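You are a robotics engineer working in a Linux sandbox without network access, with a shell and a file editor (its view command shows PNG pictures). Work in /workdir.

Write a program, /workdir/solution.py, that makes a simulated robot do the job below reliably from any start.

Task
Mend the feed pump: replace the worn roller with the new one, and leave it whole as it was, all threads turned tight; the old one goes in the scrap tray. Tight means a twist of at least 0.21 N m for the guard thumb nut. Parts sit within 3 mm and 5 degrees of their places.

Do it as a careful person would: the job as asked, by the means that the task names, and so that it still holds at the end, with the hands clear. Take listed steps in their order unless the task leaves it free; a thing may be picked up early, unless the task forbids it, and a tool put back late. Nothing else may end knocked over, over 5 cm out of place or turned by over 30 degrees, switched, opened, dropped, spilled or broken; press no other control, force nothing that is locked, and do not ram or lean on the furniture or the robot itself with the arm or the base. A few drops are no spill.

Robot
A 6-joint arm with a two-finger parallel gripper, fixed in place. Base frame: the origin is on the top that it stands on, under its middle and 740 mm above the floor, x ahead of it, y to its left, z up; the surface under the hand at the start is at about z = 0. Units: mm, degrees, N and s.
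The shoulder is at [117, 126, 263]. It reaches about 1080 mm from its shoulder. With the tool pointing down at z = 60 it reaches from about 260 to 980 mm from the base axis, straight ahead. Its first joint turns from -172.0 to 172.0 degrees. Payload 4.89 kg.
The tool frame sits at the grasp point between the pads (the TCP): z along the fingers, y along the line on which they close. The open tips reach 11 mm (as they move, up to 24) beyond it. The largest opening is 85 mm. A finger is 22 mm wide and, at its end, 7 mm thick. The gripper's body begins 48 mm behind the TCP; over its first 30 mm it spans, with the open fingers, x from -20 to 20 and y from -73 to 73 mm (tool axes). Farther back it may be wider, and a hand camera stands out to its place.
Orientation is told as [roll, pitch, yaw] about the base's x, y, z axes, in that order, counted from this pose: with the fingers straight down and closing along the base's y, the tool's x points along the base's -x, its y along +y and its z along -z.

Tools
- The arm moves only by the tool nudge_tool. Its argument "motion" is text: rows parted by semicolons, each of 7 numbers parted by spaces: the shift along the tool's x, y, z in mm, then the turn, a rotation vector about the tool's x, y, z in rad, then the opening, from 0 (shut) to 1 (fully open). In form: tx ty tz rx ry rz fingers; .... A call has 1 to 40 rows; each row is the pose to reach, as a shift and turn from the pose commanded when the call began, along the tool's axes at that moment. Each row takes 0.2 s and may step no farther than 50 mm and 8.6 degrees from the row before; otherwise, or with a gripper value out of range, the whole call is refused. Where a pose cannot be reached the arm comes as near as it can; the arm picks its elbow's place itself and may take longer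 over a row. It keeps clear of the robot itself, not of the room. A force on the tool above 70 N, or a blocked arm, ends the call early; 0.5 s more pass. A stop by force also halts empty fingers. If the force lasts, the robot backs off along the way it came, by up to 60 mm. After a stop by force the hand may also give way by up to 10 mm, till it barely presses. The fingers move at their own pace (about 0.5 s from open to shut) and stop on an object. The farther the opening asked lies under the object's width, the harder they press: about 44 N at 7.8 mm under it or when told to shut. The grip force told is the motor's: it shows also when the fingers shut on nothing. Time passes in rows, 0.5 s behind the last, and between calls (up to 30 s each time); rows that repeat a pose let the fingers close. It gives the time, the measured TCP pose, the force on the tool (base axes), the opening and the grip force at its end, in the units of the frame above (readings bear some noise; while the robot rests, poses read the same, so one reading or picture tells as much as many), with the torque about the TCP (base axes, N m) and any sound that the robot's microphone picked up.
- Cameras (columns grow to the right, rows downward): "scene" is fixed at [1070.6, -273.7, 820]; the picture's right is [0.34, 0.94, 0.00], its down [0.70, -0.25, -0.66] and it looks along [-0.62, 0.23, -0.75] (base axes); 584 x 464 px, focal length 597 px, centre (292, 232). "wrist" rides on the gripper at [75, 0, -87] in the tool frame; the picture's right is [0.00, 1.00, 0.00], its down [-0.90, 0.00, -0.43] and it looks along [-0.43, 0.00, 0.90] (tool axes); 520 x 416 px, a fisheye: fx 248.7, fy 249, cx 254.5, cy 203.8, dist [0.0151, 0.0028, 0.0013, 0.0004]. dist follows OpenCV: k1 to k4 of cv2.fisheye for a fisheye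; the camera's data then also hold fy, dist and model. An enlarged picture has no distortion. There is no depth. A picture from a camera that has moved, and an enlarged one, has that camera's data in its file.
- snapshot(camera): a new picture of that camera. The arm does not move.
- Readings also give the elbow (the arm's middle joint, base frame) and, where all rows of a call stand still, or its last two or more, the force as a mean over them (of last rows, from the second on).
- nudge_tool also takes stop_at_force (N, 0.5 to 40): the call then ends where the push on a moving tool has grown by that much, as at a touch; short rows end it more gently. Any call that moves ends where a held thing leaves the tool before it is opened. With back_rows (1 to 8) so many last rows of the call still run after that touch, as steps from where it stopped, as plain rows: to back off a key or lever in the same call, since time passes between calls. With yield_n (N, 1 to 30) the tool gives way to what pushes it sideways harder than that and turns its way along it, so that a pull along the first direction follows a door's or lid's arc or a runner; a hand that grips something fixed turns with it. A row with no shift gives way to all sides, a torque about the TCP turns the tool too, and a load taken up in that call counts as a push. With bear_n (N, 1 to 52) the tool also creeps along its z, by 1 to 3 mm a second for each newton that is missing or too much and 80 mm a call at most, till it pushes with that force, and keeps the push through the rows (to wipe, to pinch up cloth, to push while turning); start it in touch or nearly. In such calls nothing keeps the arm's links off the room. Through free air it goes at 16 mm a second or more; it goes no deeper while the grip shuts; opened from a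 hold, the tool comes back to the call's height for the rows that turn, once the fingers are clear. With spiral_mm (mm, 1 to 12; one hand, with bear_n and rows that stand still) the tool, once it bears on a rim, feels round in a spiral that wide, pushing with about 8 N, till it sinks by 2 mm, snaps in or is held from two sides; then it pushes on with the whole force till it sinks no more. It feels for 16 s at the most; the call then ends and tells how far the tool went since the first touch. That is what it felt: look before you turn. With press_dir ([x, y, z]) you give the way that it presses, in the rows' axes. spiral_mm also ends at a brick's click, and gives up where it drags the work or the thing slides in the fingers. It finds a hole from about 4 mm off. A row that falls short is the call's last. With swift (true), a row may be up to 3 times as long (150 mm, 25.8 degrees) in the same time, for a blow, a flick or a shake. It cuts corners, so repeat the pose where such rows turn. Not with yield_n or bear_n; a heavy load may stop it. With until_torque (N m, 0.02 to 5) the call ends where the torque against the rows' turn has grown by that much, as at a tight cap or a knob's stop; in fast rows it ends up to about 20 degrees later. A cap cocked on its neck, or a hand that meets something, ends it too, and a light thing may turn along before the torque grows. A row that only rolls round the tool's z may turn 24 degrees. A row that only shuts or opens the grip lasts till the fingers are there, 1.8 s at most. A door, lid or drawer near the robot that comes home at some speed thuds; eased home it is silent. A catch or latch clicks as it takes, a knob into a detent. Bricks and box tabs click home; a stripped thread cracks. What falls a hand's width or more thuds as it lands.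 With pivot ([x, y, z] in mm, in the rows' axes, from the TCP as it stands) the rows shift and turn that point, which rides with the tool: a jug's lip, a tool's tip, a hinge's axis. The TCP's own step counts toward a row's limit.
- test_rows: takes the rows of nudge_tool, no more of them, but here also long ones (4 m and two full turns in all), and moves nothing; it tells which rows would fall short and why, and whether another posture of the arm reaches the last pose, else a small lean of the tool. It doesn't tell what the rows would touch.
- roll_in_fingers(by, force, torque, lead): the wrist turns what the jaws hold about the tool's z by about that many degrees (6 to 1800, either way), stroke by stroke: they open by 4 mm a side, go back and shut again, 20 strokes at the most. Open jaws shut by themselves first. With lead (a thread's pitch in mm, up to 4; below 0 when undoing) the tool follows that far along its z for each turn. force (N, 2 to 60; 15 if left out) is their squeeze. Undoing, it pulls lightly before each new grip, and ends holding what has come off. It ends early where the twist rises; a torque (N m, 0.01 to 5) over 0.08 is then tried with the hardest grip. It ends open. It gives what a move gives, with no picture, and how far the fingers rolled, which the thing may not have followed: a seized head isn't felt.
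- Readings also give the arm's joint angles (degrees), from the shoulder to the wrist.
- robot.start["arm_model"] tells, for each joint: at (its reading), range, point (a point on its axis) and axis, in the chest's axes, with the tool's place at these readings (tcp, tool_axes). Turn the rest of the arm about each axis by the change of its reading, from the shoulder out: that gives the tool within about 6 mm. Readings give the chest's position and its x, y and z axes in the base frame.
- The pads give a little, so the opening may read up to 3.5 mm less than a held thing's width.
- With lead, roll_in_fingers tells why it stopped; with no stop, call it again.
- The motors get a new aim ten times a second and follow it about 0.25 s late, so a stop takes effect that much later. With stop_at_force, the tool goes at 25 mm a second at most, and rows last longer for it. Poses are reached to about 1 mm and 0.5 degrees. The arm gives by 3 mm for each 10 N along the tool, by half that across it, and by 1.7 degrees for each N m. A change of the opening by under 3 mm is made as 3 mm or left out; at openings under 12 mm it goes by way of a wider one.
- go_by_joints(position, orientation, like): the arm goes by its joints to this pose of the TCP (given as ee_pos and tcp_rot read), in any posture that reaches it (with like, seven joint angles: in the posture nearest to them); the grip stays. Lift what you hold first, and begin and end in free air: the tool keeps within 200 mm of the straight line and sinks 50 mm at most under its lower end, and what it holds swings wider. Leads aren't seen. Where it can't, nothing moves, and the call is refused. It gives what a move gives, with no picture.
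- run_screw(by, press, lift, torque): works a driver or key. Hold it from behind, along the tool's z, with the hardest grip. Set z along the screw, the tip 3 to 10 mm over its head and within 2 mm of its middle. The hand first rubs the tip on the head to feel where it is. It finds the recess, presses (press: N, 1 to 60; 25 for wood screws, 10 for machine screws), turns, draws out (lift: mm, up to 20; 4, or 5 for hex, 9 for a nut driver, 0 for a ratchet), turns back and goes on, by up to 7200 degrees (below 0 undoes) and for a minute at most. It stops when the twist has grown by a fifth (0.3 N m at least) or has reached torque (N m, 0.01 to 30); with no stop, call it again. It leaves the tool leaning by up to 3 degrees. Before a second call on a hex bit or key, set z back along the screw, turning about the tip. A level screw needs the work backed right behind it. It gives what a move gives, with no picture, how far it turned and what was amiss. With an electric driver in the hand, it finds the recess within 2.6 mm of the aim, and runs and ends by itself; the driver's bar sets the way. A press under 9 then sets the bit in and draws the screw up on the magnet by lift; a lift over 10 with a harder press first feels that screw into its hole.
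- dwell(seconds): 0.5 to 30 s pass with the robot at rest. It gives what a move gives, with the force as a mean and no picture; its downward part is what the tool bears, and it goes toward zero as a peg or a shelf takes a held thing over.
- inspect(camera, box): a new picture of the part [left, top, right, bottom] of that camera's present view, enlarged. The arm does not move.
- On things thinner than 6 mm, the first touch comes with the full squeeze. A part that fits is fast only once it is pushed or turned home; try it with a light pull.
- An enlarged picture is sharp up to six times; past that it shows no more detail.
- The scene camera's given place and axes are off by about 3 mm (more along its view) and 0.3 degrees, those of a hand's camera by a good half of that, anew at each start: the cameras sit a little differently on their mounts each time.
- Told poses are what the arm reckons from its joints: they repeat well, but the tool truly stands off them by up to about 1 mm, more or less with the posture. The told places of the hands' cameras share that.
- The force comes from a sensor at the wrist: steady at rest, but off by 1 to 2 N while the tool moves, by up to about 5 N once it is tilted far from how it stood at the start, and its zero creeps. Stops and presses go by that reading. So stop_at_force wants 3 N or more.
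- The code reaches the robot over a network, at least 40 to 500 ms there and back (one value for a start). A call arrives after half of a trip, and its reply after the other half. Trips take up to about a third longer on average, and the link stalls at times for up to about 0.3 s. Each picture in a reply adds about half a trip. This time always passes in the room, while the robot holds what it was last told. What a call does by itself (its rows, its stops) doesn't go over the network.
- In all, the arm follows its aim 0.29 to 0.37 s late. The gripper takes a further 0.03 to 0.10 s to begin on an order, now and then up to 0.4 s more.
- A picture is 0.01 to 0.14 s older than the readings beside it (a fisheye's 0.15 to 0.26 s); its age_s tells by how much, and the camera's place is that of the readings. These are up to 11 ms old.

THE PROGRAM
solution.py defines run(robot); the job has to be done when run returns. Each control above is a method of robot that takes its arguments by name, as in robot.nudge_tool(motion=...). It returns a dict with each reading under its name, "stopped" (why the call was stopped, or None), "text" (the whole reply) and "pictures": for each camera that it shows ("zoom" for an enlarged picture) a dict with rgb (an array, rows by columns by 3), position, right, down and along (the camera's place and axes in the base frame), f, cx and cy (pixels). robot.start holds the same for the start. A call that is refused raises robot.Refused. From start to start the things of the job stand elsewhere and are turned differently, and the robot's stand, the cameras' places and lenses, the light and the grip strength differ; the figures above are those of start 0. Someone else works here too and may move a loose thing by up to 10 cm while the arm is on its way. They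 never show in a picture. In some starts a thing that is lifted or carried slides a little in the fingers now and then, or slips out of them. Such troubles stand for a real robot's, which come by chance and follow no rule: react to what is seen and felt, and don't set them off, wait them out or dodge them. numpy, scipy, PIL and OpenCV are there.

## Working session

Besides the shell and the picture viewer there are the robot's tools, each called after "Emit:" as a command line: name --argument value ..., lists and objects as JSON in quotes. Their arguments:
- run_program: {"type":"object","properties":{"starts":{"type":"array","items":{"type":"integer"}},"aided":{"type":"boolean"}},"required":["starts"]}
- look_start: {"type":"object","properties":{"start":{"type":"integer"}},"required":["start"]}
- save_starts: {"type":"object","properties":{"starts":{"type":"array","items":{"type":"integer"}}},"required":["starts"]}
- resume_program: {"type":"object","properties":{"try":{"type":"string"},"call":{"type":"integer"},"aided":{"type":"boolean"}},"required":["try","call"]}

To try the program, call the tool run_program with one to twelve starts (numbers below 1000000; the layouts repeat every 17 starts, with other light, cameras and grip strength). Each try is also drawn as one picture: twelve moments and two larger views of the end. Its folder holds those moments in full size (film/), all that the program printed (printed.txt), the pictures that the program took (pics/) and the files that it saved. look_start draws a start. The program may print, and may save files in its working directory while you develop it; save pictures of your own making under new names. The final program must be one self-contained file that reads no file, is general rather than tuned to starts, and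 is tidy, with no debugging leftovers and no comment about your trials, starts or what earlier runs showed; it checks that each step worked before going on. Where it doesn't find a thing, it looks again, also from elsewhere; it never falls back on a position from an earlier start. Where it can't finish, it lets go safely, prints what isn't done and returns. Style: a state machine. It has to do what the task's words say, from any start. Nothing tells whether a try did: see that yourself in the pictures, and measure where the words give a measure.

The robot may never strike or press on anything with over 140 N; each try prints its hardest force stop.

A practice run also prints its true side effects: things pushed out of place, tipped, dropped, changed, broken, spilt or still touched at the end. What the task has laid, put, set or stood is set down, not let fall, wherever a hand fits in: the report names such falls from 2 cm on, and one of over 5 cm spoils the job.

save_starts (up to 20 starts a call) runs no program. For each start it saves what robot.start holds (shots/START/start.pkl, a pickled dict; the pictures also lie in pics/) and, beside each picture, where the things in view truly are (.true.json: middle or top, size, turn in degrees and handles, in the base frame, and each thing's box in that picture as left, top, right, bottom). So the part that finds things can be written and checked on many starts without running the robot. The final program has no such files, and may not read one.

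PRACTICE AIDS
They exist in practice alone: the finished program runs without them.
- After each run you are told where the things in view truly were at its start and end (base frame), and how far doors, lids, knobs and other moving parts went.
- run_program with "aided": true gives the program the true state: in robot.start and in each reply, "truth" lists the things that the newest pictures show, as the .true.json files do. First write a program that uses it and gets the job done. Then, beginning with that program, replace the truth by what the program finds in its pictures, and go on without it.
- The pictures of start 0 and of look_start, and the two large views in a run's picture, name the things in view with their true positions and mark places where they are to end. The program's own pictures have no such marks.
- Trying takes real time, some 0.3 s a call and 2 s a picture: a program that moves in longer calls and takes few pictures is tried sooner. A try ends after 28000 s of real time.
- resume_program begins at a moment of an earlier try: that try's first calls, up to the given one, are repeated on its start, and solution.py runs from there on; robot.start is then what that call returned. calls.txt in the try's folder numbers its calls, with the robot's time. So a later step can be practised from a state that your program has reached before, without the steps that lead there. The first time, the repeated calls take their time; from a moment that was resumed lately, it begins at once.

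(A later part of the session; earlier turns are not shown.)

```bash
cd /workdir; cat src/c_view.py
```

```text
# ---------------------------------------------------------------- pictures

class View:
    """A picture with its camera.

    For the hand camera, the socket is its place in the tool frame and the mount its
    error there: a shift and a turn in its own axes.
    """

    def __init__(self, picture, reading, socket=None, mount=np.zeros(6)):
        self.rgb = np.asarray(picture["rgb"], np.float32)
        self.height, self.width = self.rgb.shape[:2]
        self.told_axes = np.array([picture["right"], picture["down"], picture["along"]], float)
        self.focal = np.array([picture["f"], picture.get("fy", picture["f"])], float)
        self.centre = np.array([picture["cx"], picture["cy"]], float) - 0.5
        self.fisheye = picture["dist"] if picture.get("model") == "fisheye" else None
        self.tool = tool_pose(reading)
        self.on_hand = socket is not None
        self.told_eye = apply(self.tool, socket) if self.on_hand else np.array(picture["position"], float)
        self.calibrated = np.any(mount)
        self.remount(mount)
        red, green, blue = cv2.split(cv2.GaussianBlur(self.rgb, (0, 0), 0.8))
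        self.channels = cv2.merge([(red + green + blue) / 3, 3 * green - 1.5 * (red + blue), 1.5 * (blue - red)])
        self.clear = self._clear_part(reading["gripper_width"])

    def remount(self, mount):
        self.eye = self.told_eye + self.told_axes.T @ mount[:3]
        self.axes = Rotation.from_rotvec(mount[3:]).as_matrix().T @ self.told_axes

    def _clear_part(self, opening):
        """The pixels that show the room, not the hand or the lens's rim."""
        clear = np.ones((self.height, self.width), np.uint8)
        if self.on_hand:
            for piece in hand_pieces(opening):
                clear[self.cover([apply(self.tool, piece)])] = 0
            margin = int(1.0 + self.focal[0] / (130 if self.calibrated else 35))
            clear = cv2.erode(clear, np.ones((2 * margin + 1, 2 * margin + 1), np.uint8))
        if self.fisheye is not None:
            rows, columns = np.indices(clear.shape)
            clear[np.hypot(columns - self.centre[0], rows - self.centre[1]) > 1.05 * self.focal[0]] = 0
        return clear.astype(bool)

    def project(self, points):
        local = (np.asarray(points, float) - self.eye) @ self.axes.T
        if self.fisheye is None:
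            scale = 1 / np.maximum(local[..., 2], 1.0)
        else:
            radius = np.maximum(np.hypot(local[..., 0], local[..., 1]), 1e-9)
            angle = np.arctan2(radius, local[..., 2])
            scale = angle * np.polyval([*self.fisheye[::-1], 1], np.minimum(angle, 1.5) ** 2) / radius
        return self.centre + self.focal * local[..., :2] * scale[..., None]

    def pixels_per_mm(self, point):
        return self.focal[0] / np.linalg.norm(point - self.eye)

    def read(self, image, pixels, outside=0):
        """The image's values at these pixels."""
        pixels = np.rint(pixels).astype(int)
        u, v = pixels[..., 0], pixels[..., 1]
        values = image[np.clip(v, 0, self.height - 1), np.clip(u, 0, self.width - 1)]
        values[(u < 0) | (u >= self.width) | (v < 0) | (v >= self.height)] = outside
        return values

    def cover(self, pieces):
        """The pixels that convex pieces cover."""
        mask = np.zeros((self.height, self.width), np.uint8)
        for points in pieces:
            if self.fisheye is not None and len(points) <= 300:
                corners = points[ConvexHull(points).simplices]
                points = np.vstack([points, corners.mean(axis=1)])
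            pixels = np.clip(self.project(points), -4000, 4000)
            cv2.fillConvexPoly(mask, cv2.convexHull(np.rint(pixels * 8).astype(np.int32)), 1, shift=3)
        return mask.astype(bool)

    def hide(self, solids, m):
        """Leave out what a thing covers."""
        self.clear &= ~grown(self.cover([apply(m, s.points) for s in solids]), 4)

    def colours(self):
        """Masks of the colours that matter here; the green mat sets the white balance."""
        red, green, blue = cv2.split(np.log(cv2.GaussianBlur(self.rgb, (0, 0), 1.0) + 8))
        greenness, blueness, light = green - (red + blue) / 2, blue - red, (red + green + blue) / 3
        sample = self.clear & (greenness > 0.13)
        if sample.sum() < 200:
            sample = self.clear
        greenness += 0.19 - np.median(greenness[sample])
        blueness += 0.11 - np.median(blueness[sample])
        mat = (greenness > 0.11) & (np.abs(blueness - 0.11) < 0.2)
        share = cv2.blur(mat.astype(np.float32), (41, 41))
        light -= np.where(share > 0.05, cv2.blur(light * mat, (41, 41)) / (share + 1e-6), np.median(light[sample]))
        plain = ~mat & (np.abs(blueness) < 0.25)
        masks = {"mat": mat, "blue": ~mat & (blueness > 0.24), "red": (blueness < -0.4) & (greenness < -0.15),
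                 "brown": (blueness < -0.35) & (greenness >= -0.15), "dark": plain & (light < -0.25),
                 "white": plain & (light > -0.25)}
        return {name: mask & self.clear for name, mask in masks.items()}


def grown(mask, by):
    disc = cv2.getStructuringElement(cv2.MORPH_ELLIPSE, (2 * by + 1, 2 * by + 1))
    return cv2.dilate(mask.astype(np.uint8), disc).astype(bool)


# ---------------------------------------------------------------- fitting outlines

class Outline:
    """Points along the visible outline of a thing in a view, with their outward normals."""

    def __init__(self, view, solids, m, spacing=3.0):
        self.view = view
        hulls = []
        for solid in solids:
            points = apply(m, solid.points)
            pixels = view.project(points)
            order = cv2.convexHull(pixels.astype(np.float32), returnPoints=False).ravel()
            hulls.append((points[order], pixels[order]))
        points, normals, owners = [], [], []
        for k, (corners, pixels) in enumerate(hulls):
            if solids[k].shade is None:
                continue
            corners, pixels = np.vstack([corners, corners[:1]]), np.vstack([pixels, pixels[:1]])
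            way = np.concatenate([[0], np.cumsum(np.linalg.norm(np.diff(pixels, axis=0), axis=1))])
            marks = np.arange(spacing / 2, way[-1], max(spacing, way[-1] / 200))
            side = np.searchsorted(way, marks) - 1
            share = ((marks - way[side]) / (way[side + 1] - way[side]))[:, None]
            along = corners[side + 1] - corners[side]
            on_edge = corners[side] + share * along
            tangent = view.project(on_edge + 0.01 * along) - view.project(on_edge)
            points.append(on_edge)
            normals.append(tangent[:, ::-1] * (1, -1) / np.linalg.norm(tangent, axis=1, keepdims=True))
            owners.append(np.full(len(marks), k))
        points, normals, owners = np.vstack(points), np.vstack(normals), np.concatenate(owners)
        pixels = view.project(points)
        keep = np.ones(len(points), bool)
        groups = np.array([s.group for s in solids])
        back = np.linalg.inv(m)
        eye, local = apply(back, view.eye), apply(back, points)
        for k, solid in enumerate(solids):
            low, high = hulls[k][1].min(axis=0) - 2, hulls[k][1].max(axis=0) + 2
            near = keep & (owners != k) & (pixels > low).all(axis=1) & (pixels < high).all(axis=1)
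            kin = near & (groups[owners] == solid.group)
            if kin.any():
                keep[kin] = ~within(hulls[k][1], pixels[kin] + 1.5 * normals[kin])
            if solid.opaque and (near & ~kin).any():
                keep[near & ~kin] = ~solid.blocks(eye, local[near & ~kin])
        self.total = int(keep.sum())
        keep &= view.read(view.clear, pixels - 2 * normals) & view.read(view.clear, pixels + 2 * normals)
        self.points, self.pixels, self.normals = points[keep], pixels[keep], normals[keep]
        self.groups = groups[owners[keep]]
        self.shades = np.array([solids[k].shade for k in owners[keep]], np.float32).reshape(-1, 3)

    def slopes(self):
        """How each point moves in the picture as it moves in the room (n x 2 x 3)."""
        return np.stack([self.view.project(self.points + 0.01 * e) - self.pixels for e in np.eye(3)], axis=2) * 100

    def contrast(self, change, brightness):
        """The strength of the changes (n x m x 3) that go the way expected at each point."""
        shades = self.shades[:, None, :]
        change = np.where(shades == 0, np.abs(change), np.maximum(change * shades, 0))
        return np.linalg.norm(change, axis=2) / (brightness + 25)

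    def nearest_edges(self, reach):
        """For each point: how far along its normal the best edge lies, and how strong it is."""
        steps = np.arange(-reach - 1.5, reach + 1.6, 0.5)
        tangents = self.normals[:, ::-1] * (1, -1)
        profile = 0
        for aside in (-1, 0, 1):
            at = (self.pixels + aside * tangents)[:, None, :] + steps[None, :, None] * self.normals[:, None, :]
            profile = profile + cv2.remap(self.view.channels, at.astype(np.float32), None, cv2.INTER_LINEAR,
                                          borderMode=cv2.BORDER_REPLICATE) / 3
        strength = self.contrast((profile[:, 4:] - profile[:, :-4]) / 2, profile[:, :, 0].mean(axis=1)[:, None])
        steps, middle = steps[3:-3], strength[:, 1:-1]
        peaks = (middle >= strength[:, :-2]) & (middle > strength[:, 2:])
        best = np.argmax(peaks * np.sqrt(middle) * np.exp(-0.5 * (steps / (0.7 * reach)) ** 2), axis=1)
        rows = np.arange(len(best))
        before, top, after = strength[rows, best], strength[rows, best + 1], strength[rows, best + 2]
        offset = steps[best] + 0.25 * (before - after) / np.minimum(before - 2 * top + after, -1e-9)
        found = peaks[rows, best]
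        return np.where(found, offset, 0), top * found


def within(polygon, pixels):
    sides = np.roll(polygon, -1, axis=0) - polygon
    to_point = pixels[:, None, :] - polygon
    return (sides[:, 0] * to_point[..., 1] - sides[:, 1] * to_point[..., 0] >= 0).all(axis=1)


def search(view, solids, m, reach, yaws=(0,), along=None):
    """Slide a thing on its level, or only along a line, and turn it till its outline lies best on edges."""
    scale = view.pixels_per_mm(m[:3, 3])
    step = max(1.0 / scale, reach / 14)
    soft = cv2.GaussianBlur(view.channels, (0, 0), max(0.6 * step * scale, 0.5))
    along_u, along_v = (cv2.Sobel(soft, cv2.CV_32F, *d, scale=step * scale / 8) for d in ((1, 0), (0, 1)))
    level = cv2.GaussianBlur(soft[..., 0], (0, 0), 4)
    ticks = np.arange(-round(reach / step), round(reach / step) + 1) * step
    shifts = np.array([(x, y) for x in ticks for y in ticks]) if along is None else np.outer(ticks, along)
    best = (-1.0, m)
    for yaw in yaws:
        trial = pose(m[:3, 3], turn("z", yaw) @ m[:3, :3])
        line = Outline(view, solids, trial, spacing=max(2.0, 2 * step * scale))
        if len(line.points) < 8:
            continue
        at = line.pixels[:, None, :] + np.einsum("nij,mj->nmi", line.slopes()[:, :, :2], shifts)
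        change = (view.read(along_u, at) * line.normals[:, None, :1]
                  + view.read(along_v, at) * line.normals[:, None, 1:])
        strength = line.contrast(change, view.read(level, at)) * view.read(view.clear, at)
        score = np.tanh(strength / 0.15).mean(axis=0)
        k = int(score.argmax())
        if score[k] > best[0]:
            best = (float(score[k]), shifted(trial, (*shifts[k], 0)))
    return best[1]


# How far a fit may be expected to move a pose: x, y, z in mm, then turns about them in degrees.
LEVEL = (5, 5, 0, 0, 0, 5)
MOUNT_PLAY = (2.5, 2.5, 2.5, 0.25, 0.25, 0.25)


class Fit:
    """A thing's pose, refined till its outline lies on the edges in all views.

    The play is counted in the axes of a frame and about its origin. The match is the share
    of the outline that lies on an edge. With a mount given, the hand camera's error is fitted too.
    """

    def __init__(self, views, solids, m, play=LEVEL, frame=None, mount=None, reaches=(4, 3, 2, 2)):
        frame = pose(m[:3, 3]) if frame is None else frame
        units = np.tile([1, 1, 1] + [math.pi / 180] * 3, 2)
        spread = np.concatenate([play, MOUNT_PLAY if mount is not None else np.zeros(6)]) * units
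        moved = np.concatenate([np.zeros(6), mount if mount is not None else np.zeros(6)])
        self.match, self.seen = 0.0, 0.0
        for reach in reaches:
            lines = [Outline(view, solids, m) for view in views]
            total = sum(line.total for line in lines)
            lines = [line for line in lines if len(line.points)]
            if sum(len(line.points) for line in lines) < 8:
                self.match = 0.0
                break
            offset, strength = map(np.concatenate, zip(*(line.nearest_edges(reach) for line in lines)))
            jacobian = np.vstack([self._jacobian(line, frame) for line in lines]) * spread
            prior = np.divide(moved, spread, out=np.zeros(12), where=spread > 0)
            trust, step = np.clip(strength / 0.06 - 0.2, 0, 1), np.zeros(12)
            for width in (reach, reach / 2, reach / 3, reach / 3):
                weight = 0.5 * trust / (1 + ((offset - jacobian @ step) / width) ** 2) ** 2
                step = np.linalg.solve(jacobian.T * weight @ jacobian + np.eye(12),
                                       jacobian.T @ (weight * offset) - prior)
            good = (strength > 0.025) / (1 + ((offset - jacobian @ step) / 1.3) ** 4)
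            faint = np.char.startswith(np.concatenate([line.groups for line in lines]), "mark")
            self.match, self.seen = float(np.average(good, weights=1 - 0.7 * faint)), len(good) / total
            step = step * spread
            moved += step
            m = frame @ pose(step[:3], Rotation.from_rotvec(step[3:6]).as_matrix()) @ np.linalg.inv(frame) @ m
            frame = frame @ pose(step[:3])
            if mount is not None:
                for view in views:
                    view.remount(moved[6:])
        self.pose, self.mount = m, moved[6:]

    @staticmethod
    def _jacobian(line, frame):
        pull = np.einsum("ni,nij->nj", line.normals, line.slopes())
        view, axes = line.view, frame[:3, :3]
        return np.hstack([pull @ axes, np.cross(line.points - frame[:3, 3], pull) @ axes, -pull @ view.axes.T,
                          -np.cross(line.points - view.eye, pull) @ view.axes.T])


def best_of(fits):
    return max(filter(None, fits), key=lambda fit: fit.match, default=None)
```

```bash
cd /workdir; cat src/d_things.py src/e_arm.py
```

```text
# ---------------------------------------------------------------- the things

LEANS = (-34.0, 62.0)  # how far the tool can lean near the bench: camera down, camera up


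class Thing:
    """Something on the bench: its shape, how to spot it, and where it was last seen."""

    def __init__(self, name, solids, colour, area, period):
        self.name, self.solids, self.colour, self.area = name, solids, colour, area
        self.period = period  # it looks the same when turned this far; 0 for round things
        self.pose = None
        self.points = np.vstack([s.points for s in solids])
        self.points = self.points[ConvexHull(self.points).vertices]
        self.radius = float(np.hypot(self.points[:, 0], self.points[:, 1]).max())
        self.height = float(self.points[:, 2].max())

    def move_to(self, m):
        """Take this pose or, of those that look the same, the one that is turned least from the last."""
        if self.pose is not None and self.period:
            turned = yaw_of(self.pose) - yaw_of(m)
            m = m @ flat(0, 0, 0, turned - wrap(turned, self.period))
        self.pose = m

    def pieces(self, m=None):
        return [apply(self.pose if m is None else m, s.points) for s in self.solids]

    def lowest(self, m):
        return float(apply(m, self.points)[:, 2].min())


class Part(Thing):
    """A thing that is taken off the pump or put on it."""

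    def __init__(self, name, solids, colour, area, period, *, width, grip, yaws, depth, travel, rights, seat=None):
        super().__init__(name, solids, colour, area, period)
        self.width = width  # between the fingers
        self.grip = grip  # the heights between which the fingers can take it
        self.yaws = yaws  # of the tool on it
        self.grip_height = self.height - depth + tip_reach(width)  # of the TCP over its foot, in a plain hold
        self.travel = travel  # how far the pins or studs reach over its foot
        self.rights = rights  # the tilt from which it falls back on its foot
        self.seat = seat  # its pose in the pump's frame
        self.fitted = True
        self.first_hold = None  # how it was held when it was taken off
        self.opening = width + 14

    def plain_holds(self, yaws=None):
        """Tool poses, in the part's frame, from straight above."""
        return np.array([pointing_down((0, 0, self.grip_height), yaw) for yaw in yaws or self.yaws])

    def leaning_holds(self):
        """Tool poses, in the part's frame, that lean about the line on which the fingers close."""
        rim, holds = hand_rim(self.width), []
        for lean in range(-180, 180, 6):
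            for aside, deep in ((0, 9), (0, 6), (4, 5), (-4, 5), (0, 3), (6, 2), (-6, 2)):
                hold = pointing_down((0, 0, sum(self.grip) / 2), 0, lean)
                hold = hold @ pose((aside, 0, deep - tip_reach(self.width)))
                points = apply(hold, rim)
                near = points[np.hypot(points[:, 0], points[:, 1]) < self.radius + 3]
                rest = self.rest(hold)
                if rest and (self.radius < self.width or near[:, 2].min(initial=99) > self.grip[0] + 1):
                    holds.append((hold, min(deep, 11 - abs(aside)) * 2 - abs(rest[0]) / 2))
        return (np.array([flat(0, 0, 0, yaw) @ hold for hold, _ in holds for yaw in self.yaws]),
                np.repeat([worth for _, worth in holds], len(self.yaws)))

    def rest(self, hold):
        """How to set the part down from a hold: its tilt, and the tool's pose with the part at the origin."""
        hold = flat(0, 0, 0, -yaw_of(hold)) @ hold
        tilts = sorted(range(-self.rights, self.rights + 1, 5), key=abs) + [-90, 90] * (self.period == 0)
        for tilt in tilts:
            tilted = pose(rotation=turn("y", tilt))
            tool = shifted(tilted @ hold, -self.lowest(tilted) * UP)
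            lean = math.degrees(math.atan2(tool[2, 0], -tool[2, 2]))
            if LEANS[0] <= lean <= LEANS[1] and apply(tool, hand_rim(self.width))[:, 2].min() > 1.5:
                return tilt, tool
        return None

    def underside(self, m):
        """Points along the rim of its footprint and across it, just over the bench."""
        points = apply(m, self.points)[:, :2]
        rim = points[ConvexHull(points).vertices]
        rim = np.vstack([rim, rim[:1]])
        way = np.concatenate([[0], np.cumsum(np.linalg.norm(np.diff(rim, axis=0), axis=1))])
        marks = np.linspace(0, way[-1], max(12, int(way[-1] / 12)), endpoint=False)
        rim = np.column_stack([np.interp(marks, way, rim[:, 0]), np.interp(marks, way, rim[:, 1]), 0 * marks + 2])
        return np.vstack([rim, (rim[::3] + rim.mean(axis=0)) / 2])


def make_parts():
    any_way = tuple(range(0, 360, 15))
    nuts = [Part("thumb nut %d" % (k + 1), NUT, "dark", (300, 1500), 0, width=29, grip=(5, 16), yaws=any_way,
                 depth=13, travel=STUD_TOP - NUT_Z, rights=15, seat=flat(*stud, NUT_Z))
            for k, stud in enumerate(STUDS)]
    guard = Part("guard", GUARD, "dark", (250, 1500), 180, width=14, grip=(8, 25), yaws=(0, 180),
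                 depth=14, travel=STUD_TOP - GUARD_Z, rights=40, seat=flat(0, 0, GUARD_Z))
    spider = Part("spider", SPIDER, "red", (450, 2200), 120, width=18, grip=(7, 22), yaws=(-90, 30, 150),
                  depth=11.5, travel=PIN_TOP - SPIDER_Z, rights=45, seat=flat(0, 0, SPIDER_Z))
    worn, new = (Part(name, solids, colour, (120, 1100), 0, width=20, grip=(0, 26), yaws=any_way,
                      depth=12, travel=PIN_TOP - ROLLER_Z, rights=10)
                 for name, solids, colour in (("worn roller", WORN_ROLLER, "brown"),
                                              ("new roller", NEW_ROLLER, "white")))
    new.fitted = False
    return nuts, guard, spider, worn, new


# ---------------------------------------------------------------- the bench

class Bench:
    """A map of the bench from above: where the mat is bare, and how high things stand."""

    CELL = 3.0
    CORNER = np.array([-150.0, -1050.0])
    SHAPE = (700, 420)
    TALL = 275.0

    def __init__(self):
        rows, columns = np.indices(self.SHAPE)
        self.places = self.CORNER + self.CELL * np.stack([columns, rows], axis=2)
        self.bare = np.zeros(self.SHAPE, bool)
        self.taken = np.zeros(self.SHAPE, bool)

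    @classmethod
    def cells(cls, points):
        cells = np.rint((np.asarray(points)[..., :2] - cls.CORNER) / cls.CELL).astype(int)
        return np.clip(cells[..., 1], 0, cls.SHAPE[0] - 1), np.clip(cells[..., 0], 0, cls.SHAPE[1] - 1)

    @classmethod
    def distance(cls, mask):
        """How far each place is from a region; negative inside it."""
        outside, inside = (cv2.distanceTransform(m.astype(np.uint8), cv2.DIST_L2, 5) for m in (~mask, mask))
        return (np.minimum(outside, 999) - np.minimum(inside, 999)) * cls.CELL

    def pixels(self, view, z):
        return view.project(np.dstack([self.places, np.full(self.SHAPE, z)]))

    def footprint(self, points):
        corners = cv2.convexHull(np.column_stack(self.cells(points)[::-1]).astype(np.int32))
        return cv2.fillConvexPoly(np.zeros(self.SHAPE, np.uint8), corners, 1).astype(bool)

    @staticmethod
    def covered(view, things):
        pieces = [piece for thing in things for piece in thing.pieces()]
        return grown(view.cover(pieces), 2 if view.on_hand else 5)

    def observe(self, views, things, around=None):
        """Enter what these views show, over all the bench or only around one place."""
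        bare, other = np.zeros(self.SHAPE, bool), np.zeros(self.SHAPE, bool)
        for view in views:
            mat, pixels = view.colours()["mat"], self.pixels(view, 0)
            bare |= view.read(mat, pixels)
            other |= view.read(view.clear & ~mat & ~self.covered(view, things), pixels)
        if around is None:
            self.bare, self.taken = bare, other & ~bare
        else:
            seen = (bare | other) & (np.linalg.norm(self.places - around[:2], axis=2) < 110)
            self.bare[seen], self.taken[seen] = bare[seen], ~bare[seen]

    def top(self):
        """The bench top: the hull of the mat that was seen."""
        pieces, count = ndimage.label(ndimage.binary_opening(self.bare, iterations=3))
        if not count:
            raise Trouble("the bench is not in view")
        sizes = np.bincount(pieces.ravel())[1:]
        return self.footprint(self.places[np.isin(pieces, 1 + np.flatnonzero(sizes > 0.2 * sizes.max()))])

    def blobs(self, view, thing, known, z):
        """Places (x, y, yaw) that show a patch of a thing's colour and size, with mat around it."""
        colours, pixels = view.colours(), self.pixels(view, z)
        hidden = self.covered(view, known) | ~view.clear
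        patch = view.read(colours[thing.colour] & ~hidden, pixels)
        mat, hidden = view.read(colours["mat"], pixels), view.read(hidden, pixels, outside=True)
        shades = view.read(view.channels, pixels)
        labels, _ = ndimage.label(ndimage.binary_closing(patch, iterations=1 + int(thing.radius > 100)))
        found = []
        for k, box in enumerate(ndimage.find_objects(labels), 1):
            box = tuple(slice(max(s.start - 8, 0), s.stop + 8) for s in box)
            blob = labels[box] == k
            if not thing.area[0] <= blob.sum() * self.CELL ** 2 <= thing.area[1]:
                continue
            filled = ndimage.binary_fill_holes(blob)
            ring = grown(filled, 7) & ~grown(filled, 2) & ~hidden[box]
            share = mat[box][ring].sum() / (ring.sum() + 1)
            if ring.any() and (share > 0.35 or thing.name == "guard"):
                inside, outside = np.median(shades[box][blob], axis=0), np.median(shades[box][ring], axis=0)
                contrast = np.linalg.norm(inside - outside) / (inside[0] + outside[0] + 25)
                (x, y), _, yaw = cv2.minAreaRect(self.places[box][blob].astype(np.float32))
                found.append(((share + 0.3) * contrast * ring.sum() / (grown(filled, 7) & ~grown(filled, 2)).sum(),
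                              (x, y, yaw)))
        return [place for _, place in sorted(found, reverse=True)]

    def heights(self, things, wary=True):
        """How high things stand on the bench. What is unknown counts as tall if big, else as low, if wary."""
        strange = ndimage.binary_opening(self.taken & ndimage.binary_erosion(self.top(), iterations=4))
        labels, _ = ndimage.label(strange)
        big = np.isin(labels, labels[self.distance(strange) < -22])
        heights = np.where(big, self.TALL, 30.0 * wary) * strange
        heights[np.linalg.norm(self.places, axis=2) < 180] = 100
        for thing in things:
            for piece in thing.pieces():
                heights = np.maximum(heights, self.footprint(piece) * piece[:, 2].max())
        return heights


class Room:
    """How far each place is from anything that stands higher than some level."""

    def __init__(self, heights):
        self.heights = np.rint(heights)
        self.levels = np.unique(self.heights)
        self.maps = np.array([Bench.distance(self.heights > z) for z in self.levels])

    def beside(self, points):
        """The least room beside a body's points (... x n x 3); negative where it would not fit."""
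        level = np.searchsorted(self.levels, points[..., 2] - 1, side="right") - 1
        return np.where(level < 0, -99, self.maps[(level, *Bench.cells(points))]).min(axis=-1)


# ---------------------------------------------------------------- the arm

class Dropped(Trouble):
    """The held part has left the fingers."""


WRIST_LIMIT = 162.0
ROWS_PER_CALL = 40


class Arm:
    """Moves the tool along rows of absolute poses and takes the pictures."""

    def __init__(self, robot):
        self.robot, self.reading = robot, robot.start
        self.aim = self.tool
        self.opening = min(self.width, FULL_OPENING)
        self.mount = np.zeros(6)
        picture = robot.start["pictures"]["wrist"]
        self.socket = apply(np.linalg.inv(self.tool), picture["position"])
        self.lens = View(picture, robot.start, self.socket)
        model = robot.start["arm_model"]
        self.foot = np.add(robot.start["chest position"], model["point"][0])[:2]
        self.sidestep = float(np.dot(model["axis"][1], np.subtract(model["tcp"], model["point"][0])))
        self.wrist_zero = self.wrist - self.swing(self.tool) + yaw_of(self.tool)

    @property
    def tool(self):
        return tool_pose(self.reading)

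    @property
    def wrist(self):
        return self.reading["joint angles"][-1]

    @property
    def twist(self):
        return self.reading["ft_torque"][2]

    @property
    def width(self):
        return self.reading["gripper_width"]

    # ---- what a pose, or each of several, asks of the arm

    def swing(self, m):
        """The angle of the first joint."""
        out = m[..., :2, 3] - 240 * m[..., :2, 2] - self.foot
        aside = np.clip(self.sidestep / np.linalg.norm(out, axis=-1), -1, 1)
        return np.degrees(np.arctan2(out[..., 1], out[..., 0]) - np.arcsin(aside))

    def wrist_at(self, m):
        """The angle of the last joint."""
        return wrap(self.swing(m) - np.degrees(np.arctan2(-m[..., 0, 1], m[..., 1, 1])) + self.wrist_zero)

    def strain(self, m):
        """A cost that grows as the arm folds up tightly or has to turn its wrist far."""
        out = np.linalg.norm(m[..., :2, 3] - 200 * m[..., :2, 2] - self.foot, axis=-1)
        wrist = self.wrist_at(m)
        return (np.maximum(305 - 0.4 * np.maximum(m[..., 2, 3] - 30, 0) - out, 0) * 4 + np.maximum(out - 800, 0) / 2
                + np.abs(wrist - self.wrist) / 50 + np.maximum(np.abs(wrist) - WRIST_LIMIT, 0) * 10)

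    def wrist_room(self, room, m):
        """The room beside the housings of the wrist's joints."""
        angle = np.radians(self.swing(m))
        across = np.stack([-np.sin(angle), np.cos(angle), 0 * angle], axis=-1)
        link = np.cross(across, m[..., :3, 2])
        second = m[..., :3, 3] - 242 * m[..., :3, 2]
        first = second + 100 * link / np.linalg.norm(link, axis=-1, keepdims=True)
        return room.beside(np.stack([second, first, first - 127 * across], axis=-2) - 55 * UP) - 50

    def with_wrist(self, m, angle):
        """The same place, with the last joint at this angle."""
        return pose(m[:3, 3], turn("z", self.wrist_at(m) - angle) @ m[:3, :3])

    # ---- ways

    def spin(self, a, b):
        """The turn about the vertical from one pose to another, the way that the last joint can go."""
        short = wrap(yaw_of(b) - yaw_of(a))
        return short + 360 * round((self.wrist_at(a) - self.wrist_at(b) - short) / 360)

    def leg(self, a, b, step=48.0, spin=None, roll=23.0):
        """Poses along the straight way from a to b."""
        spin = self.spin(a, b) if spin is None else spin
        way = b[:3, 3] - a[:3, 3]
        lean = Rotation.from_matrix(a[:3, :3].T @ turn("z", -spin) @ b[:3, :3]).as_rotvec()
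        leaning = math.degrees(np.linalg.norm(lean))
        rolls_only = leaning < 0.01 and np.linalg.norm(way[:2]) < 0.01 and abs(way[2]) < 2 and tilt_of(a) > 179.99
        count = max(1, math.ceil(np.linalg.norm(way) / step),
                    math.ceil(abs(spin) / roll if rolls_only else (abs(spin) + leaning) / 8.4))
        return [pose(a[:3, 3] + way * t, turn("z", spin * t) @ a[:3, :3] @ Rotation.from_rotvec(lean * t).as_matrix())
                for t in np.arange(1, count + 1) / count]

    def route(self, target, height):
        """Poses that go up to a height, across and down to the target."""
        poses = [self.aim]
        if poses[-1][2, 3] < height - 1:
            poses += self.leg(poses[-1], at_height(poses[-1], height), spin=0)
            poses += poses[-1:]
        over = at_height(target, max(height, target[2, 3]))
        spin = self.spin(poses[-1], over)
        on_the_way = 8.0 * max(1, math.ceil(np.linalg.norm(over[:3, 3] - poses[-1][:3, 3]) / 48))
        if abs(spin) > on_the_way + 20 and tilt_of(poses[-1]) > 178:
            level = pointing_down(poses[-1][:3, 3], yaw_of(poses[-1]))
            first = math.copysign(abs(spin) - on_the_way, spin)
            if abs(self.wrist_at(level) - first) < WRIST_LIMIT:
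                poses += self.leg(poses[-1], level, spin=0)
                poses += self.leg(level, pointing_down(level[:3, 3], yaw_of(level) + first), spin=first)
        poses += self.leg(poses[-1], over)
        if target[2, 3] < over[2, 3] - 1:
            poses += poses[-1:] + self.leg(over, target, spin=0)
        return poses[1:]

    def motion(self, rows):
        """Rows of (pose, opening) as the text that the robot takes."""
        lines, last = [], np.zeros(3)
        for m, opening in rows:
            move = np.linalg.inv(self.aim) @ m
            vector = Rotation.from_matrix(move[:3, :3]).as_rotvec()
            if np.linalg.norm(vector - last) > math.pi:
                vector *= 1 - 2 * math.pi / np.linalg.norm(vector)
            last = vector
            lines.append(" ".join("%.5f" % v for v in (*move[:3, 3], *vector, opening / FULL_OPENING)))
        return "; ".join(lines)

    def reaches(self, poses):
        """Tell, without moving, whether the arm can go through these poses."""
        rows = [(m, self.opening) for m in poses[::-math.ceil(len(poses) / ROWS_PER_CALL)][::-1]]
        return "fall short" not in self.robot.test_rows(motion=self.motion(rows))["text"]

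    # ---- moving

    def follow(self, rows, **options):
        """Run rows of (pose, opening); tell why they were stopped, if they were."""
        for first in range(0, len(rows), ROWS_PER_CALL):
            batch = rows[first:first + ROWS_PER_CALL]
            self.reading = self.robot.nudge_tool(motion=self.motion(batch), **options)
            stopped = self.reading["stopped"] or ("out of reach" if "out of reach" in self.reading["text"] else None)
            if stopped:
                self._stopped_on(batch, stopped)
                return stopped
            self.aim, self.opening = batch[-1]
        return None

    def _stopped_on(self, batch, reason):
        """Work out the pose that is commanded after a stop."""
        way = batch[-1][0][:3, 3] - self.aim[:3, 3]
        if "on the row's line" in reason and np.linalg.norm(way) > 0.1:
            way /= np.linalg.norm(way)
            self.aim = shifted(self.aim, way * np.dot(self.tool[:3, 3] - self.aim[:3, 3], way))
        else:
            self.aim = self.tool
        self.opening = min(batch[::-1], key=lambda row: np.abs(row[0] - self.aim).sum())[1]

    def check_grip(self, stopped=None):
        if self.opening == 0 and stopped and "as much as was asked" not in stopped:
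            self.grip(0)
        if self.opening == 0 and self.width < 4:
            raise Dropped("the fingers are empty")

    def through(self, poses, opening=None):
        """Move through free air; it is trouble if the arm does not get there."""
        opening = self.opening if opening is None else opening
        stopped = self.follow([(m, opening) for m in poses + poses[-1:]])
        self.check_grip(stopped)
        if stopped:
            raise Trouble("the arm did not get there (%s)" % stopped)
        if np.linalg.norm(self.reading["contact_force"]) < 3:
            self._reckon_aim()

    def _reckon_aim(self):
        """A free tool stands at the commanded pose, within the joints' play: keep the aim that near."""
        tool, play = self.tool, np.radians([0.35, 0.35, 0.25])
        twist = np.clip(Rotation.from_matrix(self.aim[:3, :3] @ tool[:3, :3].T).as_rotvec(), -play, play)
        self.aim = pose(tool[:3, 3] + np.clip((self.aim - tool)[:3, 3], -0.8, 0.8),
                        Rotation.from_rotvec(twist).as_matrix() @ tool[:3, :3])

    def move(self, target, opening=None):
        self.through(self.leg(self.aim, target), opening)

    def settle(self, target):
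        """Go to a pose close by, and take out most of what the joints' play leaves of the error."""
        self.move(target)
        for _ in range(2):
            error = (target - self.tool)[:3, 3] * (1, 1, 0)
            if np.linalg.norm(error) > 0.8:
                self.move(pose(self.aim[:3, 3] + 0.7 * error, target[:3, :3]))

    def feel(self, shift, force, step=5.0):
        """Go straight on till the push has grown by this force; tell whether it did."""
        rows = [(m, self.opening) for m in self.leg(self.aim, shifted(self.aim, shift), step, spin=0)]
        stopped = self.follow(rows, stop_at_force=force)
        self.check_grip(stopped)
        return bool(stopped)

    def grip(self, opening):
        self.follow([(self.aim, opening)])
        self.opening = opening

    # ---- pictures

    def snapshot(self):
        reply = self.robot.snapshot(camera="wrist")
        return View(reply["pictures"]["wrist"], self.reading, self.socket, self.mount)

    def close_up(self, points, margin):
        """An enlarged picture of these points from the hand camera."""
        lens = self.lens
        points = apply(lens.tool @ np.linalg.inv(self.tool), points)
        pixels = lens.project(points)
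        low, high = pixels.min(axis=0), pixels.max(axis=0)
        scale = lens.pixels_per_mm(points.mean(axis=0))
        half = np.clip((high - low).max() / 2 + margin * scale, max(45, 50 * scale), 150)
        middle = np.clip((low + high) / 2, half, (lens.width - half, lens.height - half))
        reply = self.robot.inspect(camera="wrist", box=[int(v) for v in (*(middle - half), *(middle + half))])
        return View(reply["pictures"]["zoom"], self.reading, self.socket, self.mount)
```

```bash
cd /workdir; cat src/f_worker.py
```

```text
# ---------------------------------------------------------------- looking, planning and handling

CARRY_Z = 192.0  # TCP height at which a held part clears the studs
HIGH_Z = 380.0  # TCP height over everything on the bench
GOOD_MATCH = 0.55


class Missing(Trouble):
    """A thing is not where it was last seen."""

    def __init__(self, thing):
        super().__init__("the %s is not where it was" % thing.name)
        self.thing = thing


class Worker:
    """What is known of the bench, and the skills that the steps of the job are made of."""

    def __init__(self, robot):
        self.robot, self.arm, self.bench = robot, Arm(robot), Bench()
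        self.pump = Thing("pump", DRIVE, "blue", (9000, 50000), 360)
        self.pump.solids = DRIVE + [s for p in PINS for s in placed(NEW_ROLLER[:1], flat(*p, ROLLER_Z), seen=False)]
        self.tray = Thing("scrap tray", TRAY, "red", (5000, 22000), 180)
        self.nuts, self.guard, self.spider, self.worn, self.new = make_parts()
        self.parts = [*self.nuts, self.guard, self.spider, self.worn, self.new]
        self.part = None  # the part being worked on
        self.in_hand = None  # its pose in the tool frame, while it is held

    # ---- what is known

    def known(self, but=None):
        """The things whose places are known."""
        for part in self.parts:
            if part.fitted:
                part.pose = None if self.pump.pose is None or part.seat is None else self.pump.pose @ part.seat
        return [t for t in (self.pump, self.tray, *self.parts) if t.pose is not None and t is not but]

    def room(self, but=None, wary=True):
        return Room(self.bench.heights(self.known(but), wary))

    def shape_of(self, thing):
        """A thing's solids; for the pump, with the parts that are on it now."""
        if thing is not self.pump:
            return thing.solids
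        solids = list(thing.solids)
        for part in self.parts:
            if part.fitted and part.seat is not None:
                solids += placed([s for s in part.solids if not s.group.startswith("mark")], part.seat)
        return [Solid(s.points, s.group, s.shade) if s.group == "plate" else s for s in solids]

    # ---- looking

    def without_held(self, view, see_through=False):
        if self.in_hand is not None:
            view.hide([s for s in self.part.solids if s.opaque or not see_through], self.arm.tool @ self.in_hand)
        return view

    def close_up(self, thing, m, margin=10.0):
        return self.without_held(self.arm.close_up(apply(m, thing.points), margin), see_through=True)

    def measure(self, thing, view, m, reach, yaws=(0,)):
        """Fit a thing that stands near the pose m; None if it does not show there."""
        solids = self.shape_of(thing)
        far = m[2, 3] < view.eye[2] - 350
        play = (5, 5, 3 * far, 0, 0, 5 if thing.period or tilt_of(m) > 10 else 0)
        fit = Fit([view], solids, search(view, solids, m, reach, yaws), play)
        fit.pose = at_height(fit.pose, m[2, 3])
        good = fit.match > GOOD_MATCH and fit.seen > 0.25
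        if good and isinstance(thing, Part):
            inside = view.cover([apply(fit.pose, s.points) for s in solids if s.opaque]) & view.clear
            good = inside.any() and view.colours()["mat"][inside].mean() < 0.3
        return fit if good else None

    def look_again(self, thing, reach=8.0):
        """Measure a thing from where the hand is."""
        turns = (-2, 0, 2) if thing.radius > 50 else (-8, -4, 0, 4, 8) if thing.period else (0,)
        fit = self.measure(thing, self.close_up(thing, thing.pose, reach + 4), thing.pose, reach, turns)
        if not fit:
            raise Missing(thing)
        thing.pose = fit.pose

    def look_around(self, place):
        """See that the pump and the tray have not been moved, and map the bench around a place."""
        view = self.without_held(self.arm.snapshot())
        mat = view.colours()["mat"]
        for thing in (self.pump, self.tray):
            inside = ~grown(~view.cover(thing.pieces()[:1]), 3) & view.clear
            if inside.sum() > 400 and mat[inside].mean() > 0.15:
                raise Missing(thing)
        self.bench.observe([view], self.known(), around=place)

    def spot(self, thing, view):
        """Look for a thing in an overview that the hand camera has just taken."""
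        level = DECK_Z if thing is self.pump else thing.height * 0.7
        for x, y, yaw in self.bench.blobs(view, thing, self.known(but=thing), level)[:4]:
            zoom = self.close_up(thing, flat(x, y, 0, yaw), 25)
            if thing.period == 120:
                tries = [(0, range(0, 120, 8))]
            elif thing.period:
                tries = [(yaw + quarter, range(-9, 10, 3)) for quarter in range(0, thing.period, 90)]
            else:
                tries = [(0, (0,))]
            fit = best_of(self.measure(thing, zoom, flat(x, y, 0, yaw), 8 + thing.radius / 6, turns)
                          for yaw, turns in tries)
            if fit and fit.match > GOOD_MATCH + 0.07 and fit.seen > 0.7:
                thing.move_to(fit.pose)
                return True
        return False

    def overviews(self, middle):
        """Take the hand high over the bench, to one place after another, and yield what it sees."""
        arm, heading, out = self.arm, bearing(middle), float(np.linalg.norm(middle[:2]))
        for farther, aside in ((-40, 30), (-110, -170), (170, -30), (-150, 170), (120, 150), (120, -220)):
            place = turn("z", heading) @ (np.clip(out + farther, 350, 800), aside, HIGH_Z)
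            arm.through(arm.route(pointing_down(place, heading), min(HIGH_Z, max(arm.aim[2, 3], 330))),
                        FULL_OPENING if self.in_hand is None else None)
            yield self.without_held(arm.snapshot())

    def watch_held(self):
        """Measure how the part sits in the fingers now; tell whether it shows there."""
        tool = self.arm.tool
        fit = self.fit_held(self.arm.close_up(apply(tool @ self.in_hand, self.part.points), 9))
        if fit.match > GOOD_MATCH:
            self.in_hand = np.linalg.inv(tool) @ fit.pose
        return fit.match > GOOD_MATCH

    def fit_held(self, view):
        """The held part's best fit. It may have slid, turned or tipped, but it stays between the pads."""
        part, pads = self.part, view.tool @ pose((0, 0, tip_reach(self.part.width) - 6))
        play = np.array([2, 0.2, 2, 0, 0, 3 if part.period else 0])
        turns = range(-15, 16, 3) if part is self.spider else (0,)

        def fit_from(slide, tip, play):
            m = pads @ pose((0, 0, slide), turn("y", tip)) @ np.linalg.inv(pads) @ view.tool @ self.in_hand
            m = search(view, part.solids, m, 4, turns, along=pads[:2, 0])
            return Fit([view], part.solids, m, play, pads, reaches=(6, 4, 3, 2, 2))

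        straight = best_of(fit_from(slide, 0, play) for slide in (0, 4, 8, -4))
        tipped = best_of(fit_from(slide, tip, play + (0, 0, 0, 0, 5, 0))
                         for slide in (0, 4) for tip in (0, -8, 8, -16, 16))
        differs = tilt_of(np.linalg.inv(straight.pose) @ tipped.pose) > 3
        return tipped if differs and tipped.match > straight.match + 0.02 else straight

    def held_plainly(self):
        """Tell whether the held part hangs straight and is deep enough in the fingers to be fitted."""
        return tilt_of(self.in_hand) > 176 and self.in_hand[2, 3] < self.part.grip_height + 6.5

    # ---- planning

    def way_to(self, target):
        """The way to a pose, high enough for what stands between."""
        line = np.linspace(self.arm.aim[:3, 3], target[:3, 3], 30)
        room = Bench.distance(self.bench.heights([]) >= Bench.TALL)[Bench.cells(line)].min()
        return self.arm.route(target, CARRY_Z if room > 40 else 330)

    def first_in_reach(self, tools, scores):
        """The best of these tool poses that the arm can go to."""
        for k in np.argsort(-scores)[:40]:
            if scores[k] > -300 and self.arm.reaches(self.way_to(tools[k])):
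                return tools[k]
        return None

    def roomiest(self, tools, opening, room, worth=0.0):
        """The best of these tool poses: room for the hand and for its way in counts most."""
        arm, rim = self.arm, hand_rim(opening)
        free = np.minimum(room.beside(apply(tools, np.vstack([rim, rim - (0, 0, 30)]))), arm.wrist_room(room, tools))
        lean = np.degrees(np.arccos(np.clip(-tools[:, 2, 2], -1, 1)))
        scores = worth + np.minimum(free, 25) + 3 * np.minimum(free, 6) - lean / 6 - arm.strain(tools)
        return self.first_in_reach(tools, scores - 1000 * ((free < 1) | (lean > LEANS[1])))

    def plain_holds(self, part):
        """The holds from straight above, and their worth: the part goes back best as it came off."""
        holds = part.plain_holds((0, 180) if part.fitted and not part.period else None)
        same = [part.period and part.first_hold is not None and abs(wrap(yaw_of(hold) - part.first_hold)) < 30
                for hold in holds]
        return holds, 25.0 * np.array(same, bool)

    def plan_grasp(self, part):
        """Where to take a part: from straight above if that can be done, else with a lean."""
        choices = [self.plain_holds(part)] * (tilt_of(part.pose) < 4)
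        if not part.fitted:
            choices.append(part.leaning_holds())
        for wary in (True, False):
            room = self.room(part, wary)
            for holds, worth in choices:
                grasp = self.roomiest(part.pose @ holds, part.opening, room, worth)
                if grasp is not None:
                    return grasp
        raise Trouble("the fingers cannot get at the %s" % part.name)

    def plan_parking(self, part):
        """A free place near the pump for the held part: the tool's pose there."""
        arm, bench, pump = self.arm, self.bench, self.pump.pose[:3, 3]
        rest = part.rest(np.linalg.inv(self.in_hand))
        level = rest[1] if rest else pointing_down((0, 0, self.in_hand[2, 3]), 0)
        body = part.underside(level @ self.in_hand)
        plain = pointing_down((*body[:, :2].mean(axis=0), part.grip_height), 0)
        rim = np.vstack([apply(level, hand_rim(part.opening)), apply(plain, hand_rim(part.opening)), body])
        room, from_edge = self.room(but=part), Bench.distance(~bench.top())
        places = bench.places[::4, ::4][bench.bare[::4, ::4]]
        out, from_pump = np.linalg.norm(places - arm.foot, axis=1), np.linalg.norm(places - pump[:2], axis=1)
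        usable = (out > 320) & (out < 780) & (from_pump < 420) & (room.maps[0][Bench.cells(places)] > 15)
        places, from_pump = places[usable], from_pump[usable]
        line = np.linspace(places, np.tile(pump[:2], (len(places), 1)), 12, axis=1)
        detour = np.maximum(60 - Bench.distance(room.heights >= Bench.TALL)[Bench.cells(line)].min(axis=1), 0)
        tools, scores = [], []
        for yaw in range(0, 360, 15):
            frames = np.tile(flat(0, 0, 0, yaw), (len(places), 1, 1))
            frames[:, :2, 3] = places
            tool = frames @ level
            free = np.min([room.beside(apply(frames, rim)), arm.wrist_room(room, tool),
                           arm.wrist_room(room, frames @ plain)], axis=0)
            edge = from_edge[Bench.cells(apply(frames, body))].min(axis=1)
            score = (np.minimum(free, 30) + 3 * np.minimum(free, 10) + np.minimum(edge, 90) / 5
                     + 2 * np.minimum(edge, 30) - from_pump / 25 - detour / 5 - arm.strain(tool)
                     - 20 * (np.abs(arm.wrist_at(tool)) > WRIST_LIMIT - 20) - 1000 * (np.minimum(free, edge) < 4))
            best = np.argsort(-score)[:3]
            tools += list(tool[best])
            scores += list(score[best])
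        place = self.first_in_reach(tools, np.array(scores)) if tools else None
        if place is None:
            raise Trouble("there is no room for the %s" % part.name)
        return place

    # ---- handling

    def reach_for(self, part, grasp):
        """Bring the open fingers round a part, measuring it on the way."""
        arm, hold = self.arm, np.linalg.inv(part.pose) @ grasp
        lean = math.degrees(math.atan2(grasp[2, 0], -grasp[2, 2]))
        over = pointing_down((*part.pose[:2, 3], max(CARRY_Z, grasp[2, 3] + 50)), yaw_of(grasp), np.clip(lean, 0, 25))
        arm.through(self.way_to(over), part.opening)
        if part.fitted:
            self.look_again(self.pump)
            self.known()
        else:
            self.look_around(part.pose[:3, 3])
            self.look_again(part, 14)
        short = part.height - part.grip_height + 30 if abs(lean) < 1 else 30
        back = pose((0, 0, -short))
        arm.through(arm.route(part.pose @ hold @ back, over[2, 3]))
        self.look_again(part, 4)
        arm.settle(part.pose @ hold @ back)
        if arm.feel(arm.aim[:3, 2] * short, 6):
            arm.move(arm.aim @ back)
            raise Trouble("the fingers met something on the way to the %s" % part.name)

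    def take_hold(self, part):
        """Shut the fingers on the part and note how it sits in them."""
        arm = self.arm
        arm.grip(0)
        if abs(arm.width - part.width) > 3:
            arm.move(arm.aim, part.opening)
            arm.move(arm.aim @ pose((0, 0, -30)))
            raise Trouble("the fingers did not close on the %s" % part.name)
        self.in_hand = np.linalg.inv(arm.tool) @ part.pose
        self.in_hand[1, 3] = 0

    def let_go(self):
        part, arm = self.part, self.arm
        part.pose = arm.tool @ self.in_hand
        arm.grip(part.opening - 2)
        self.in_hand = None
        arm.move(shifted(arm.aim, 30 * UP))

    def set_down(self, level):
        """Lower the held part till it stands on a top at this level, and let go."""
        arm, part = self.arm, self.part
        self.watch_held()
        arm.move(shifted(arm.aim, (level + 12 - part.lowest(arm.tool @ self.in_hand)) * UP))
        for _ in range(3):
            if not arm.feel((level - 5 - part.lowest(arm.tool @ self.in_hand)) * UP, 4, step=2.5):
                raise Trouble("the %s found nothing to stand on" % part.name)
            if part.lowest(arm.tool @ self.in_hand) < level + 2:
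                break
            self.watch_held()
            if part.lowest(arm.tool @ self.in_hand) < level + 2:
                break
        self.let_go()
        if tilt_of(part.pose) < part.rights + 5:
            part.pose = flat(*part.pose[:2, 3], level, yaw_of(part.pose))
        part.pose = shifted(part.pose, (level - part.lowest(part.pose)) * UP)

    def put_down(self):
        """Set the held part down on a free place of the bench."""
        arm, part = self.arm, self.part
        for _ in range(4):
            place = self.plan_parking(part)
            arm.through(self.way_to(at_height(place, CARRY_Z)))
            self.look_around(place[:3, 3])
            points = np.vstack([apply(place, hand_rim(part.opening)), part.underside(place @ self.in_hand)])
            if self.room(but=part).beside(points) > 3:
                arm.move(shifted(place, 40 * UP))
                return self.set_down(0)
        raise Trouble("there is no room for the %s" % part.name)
```

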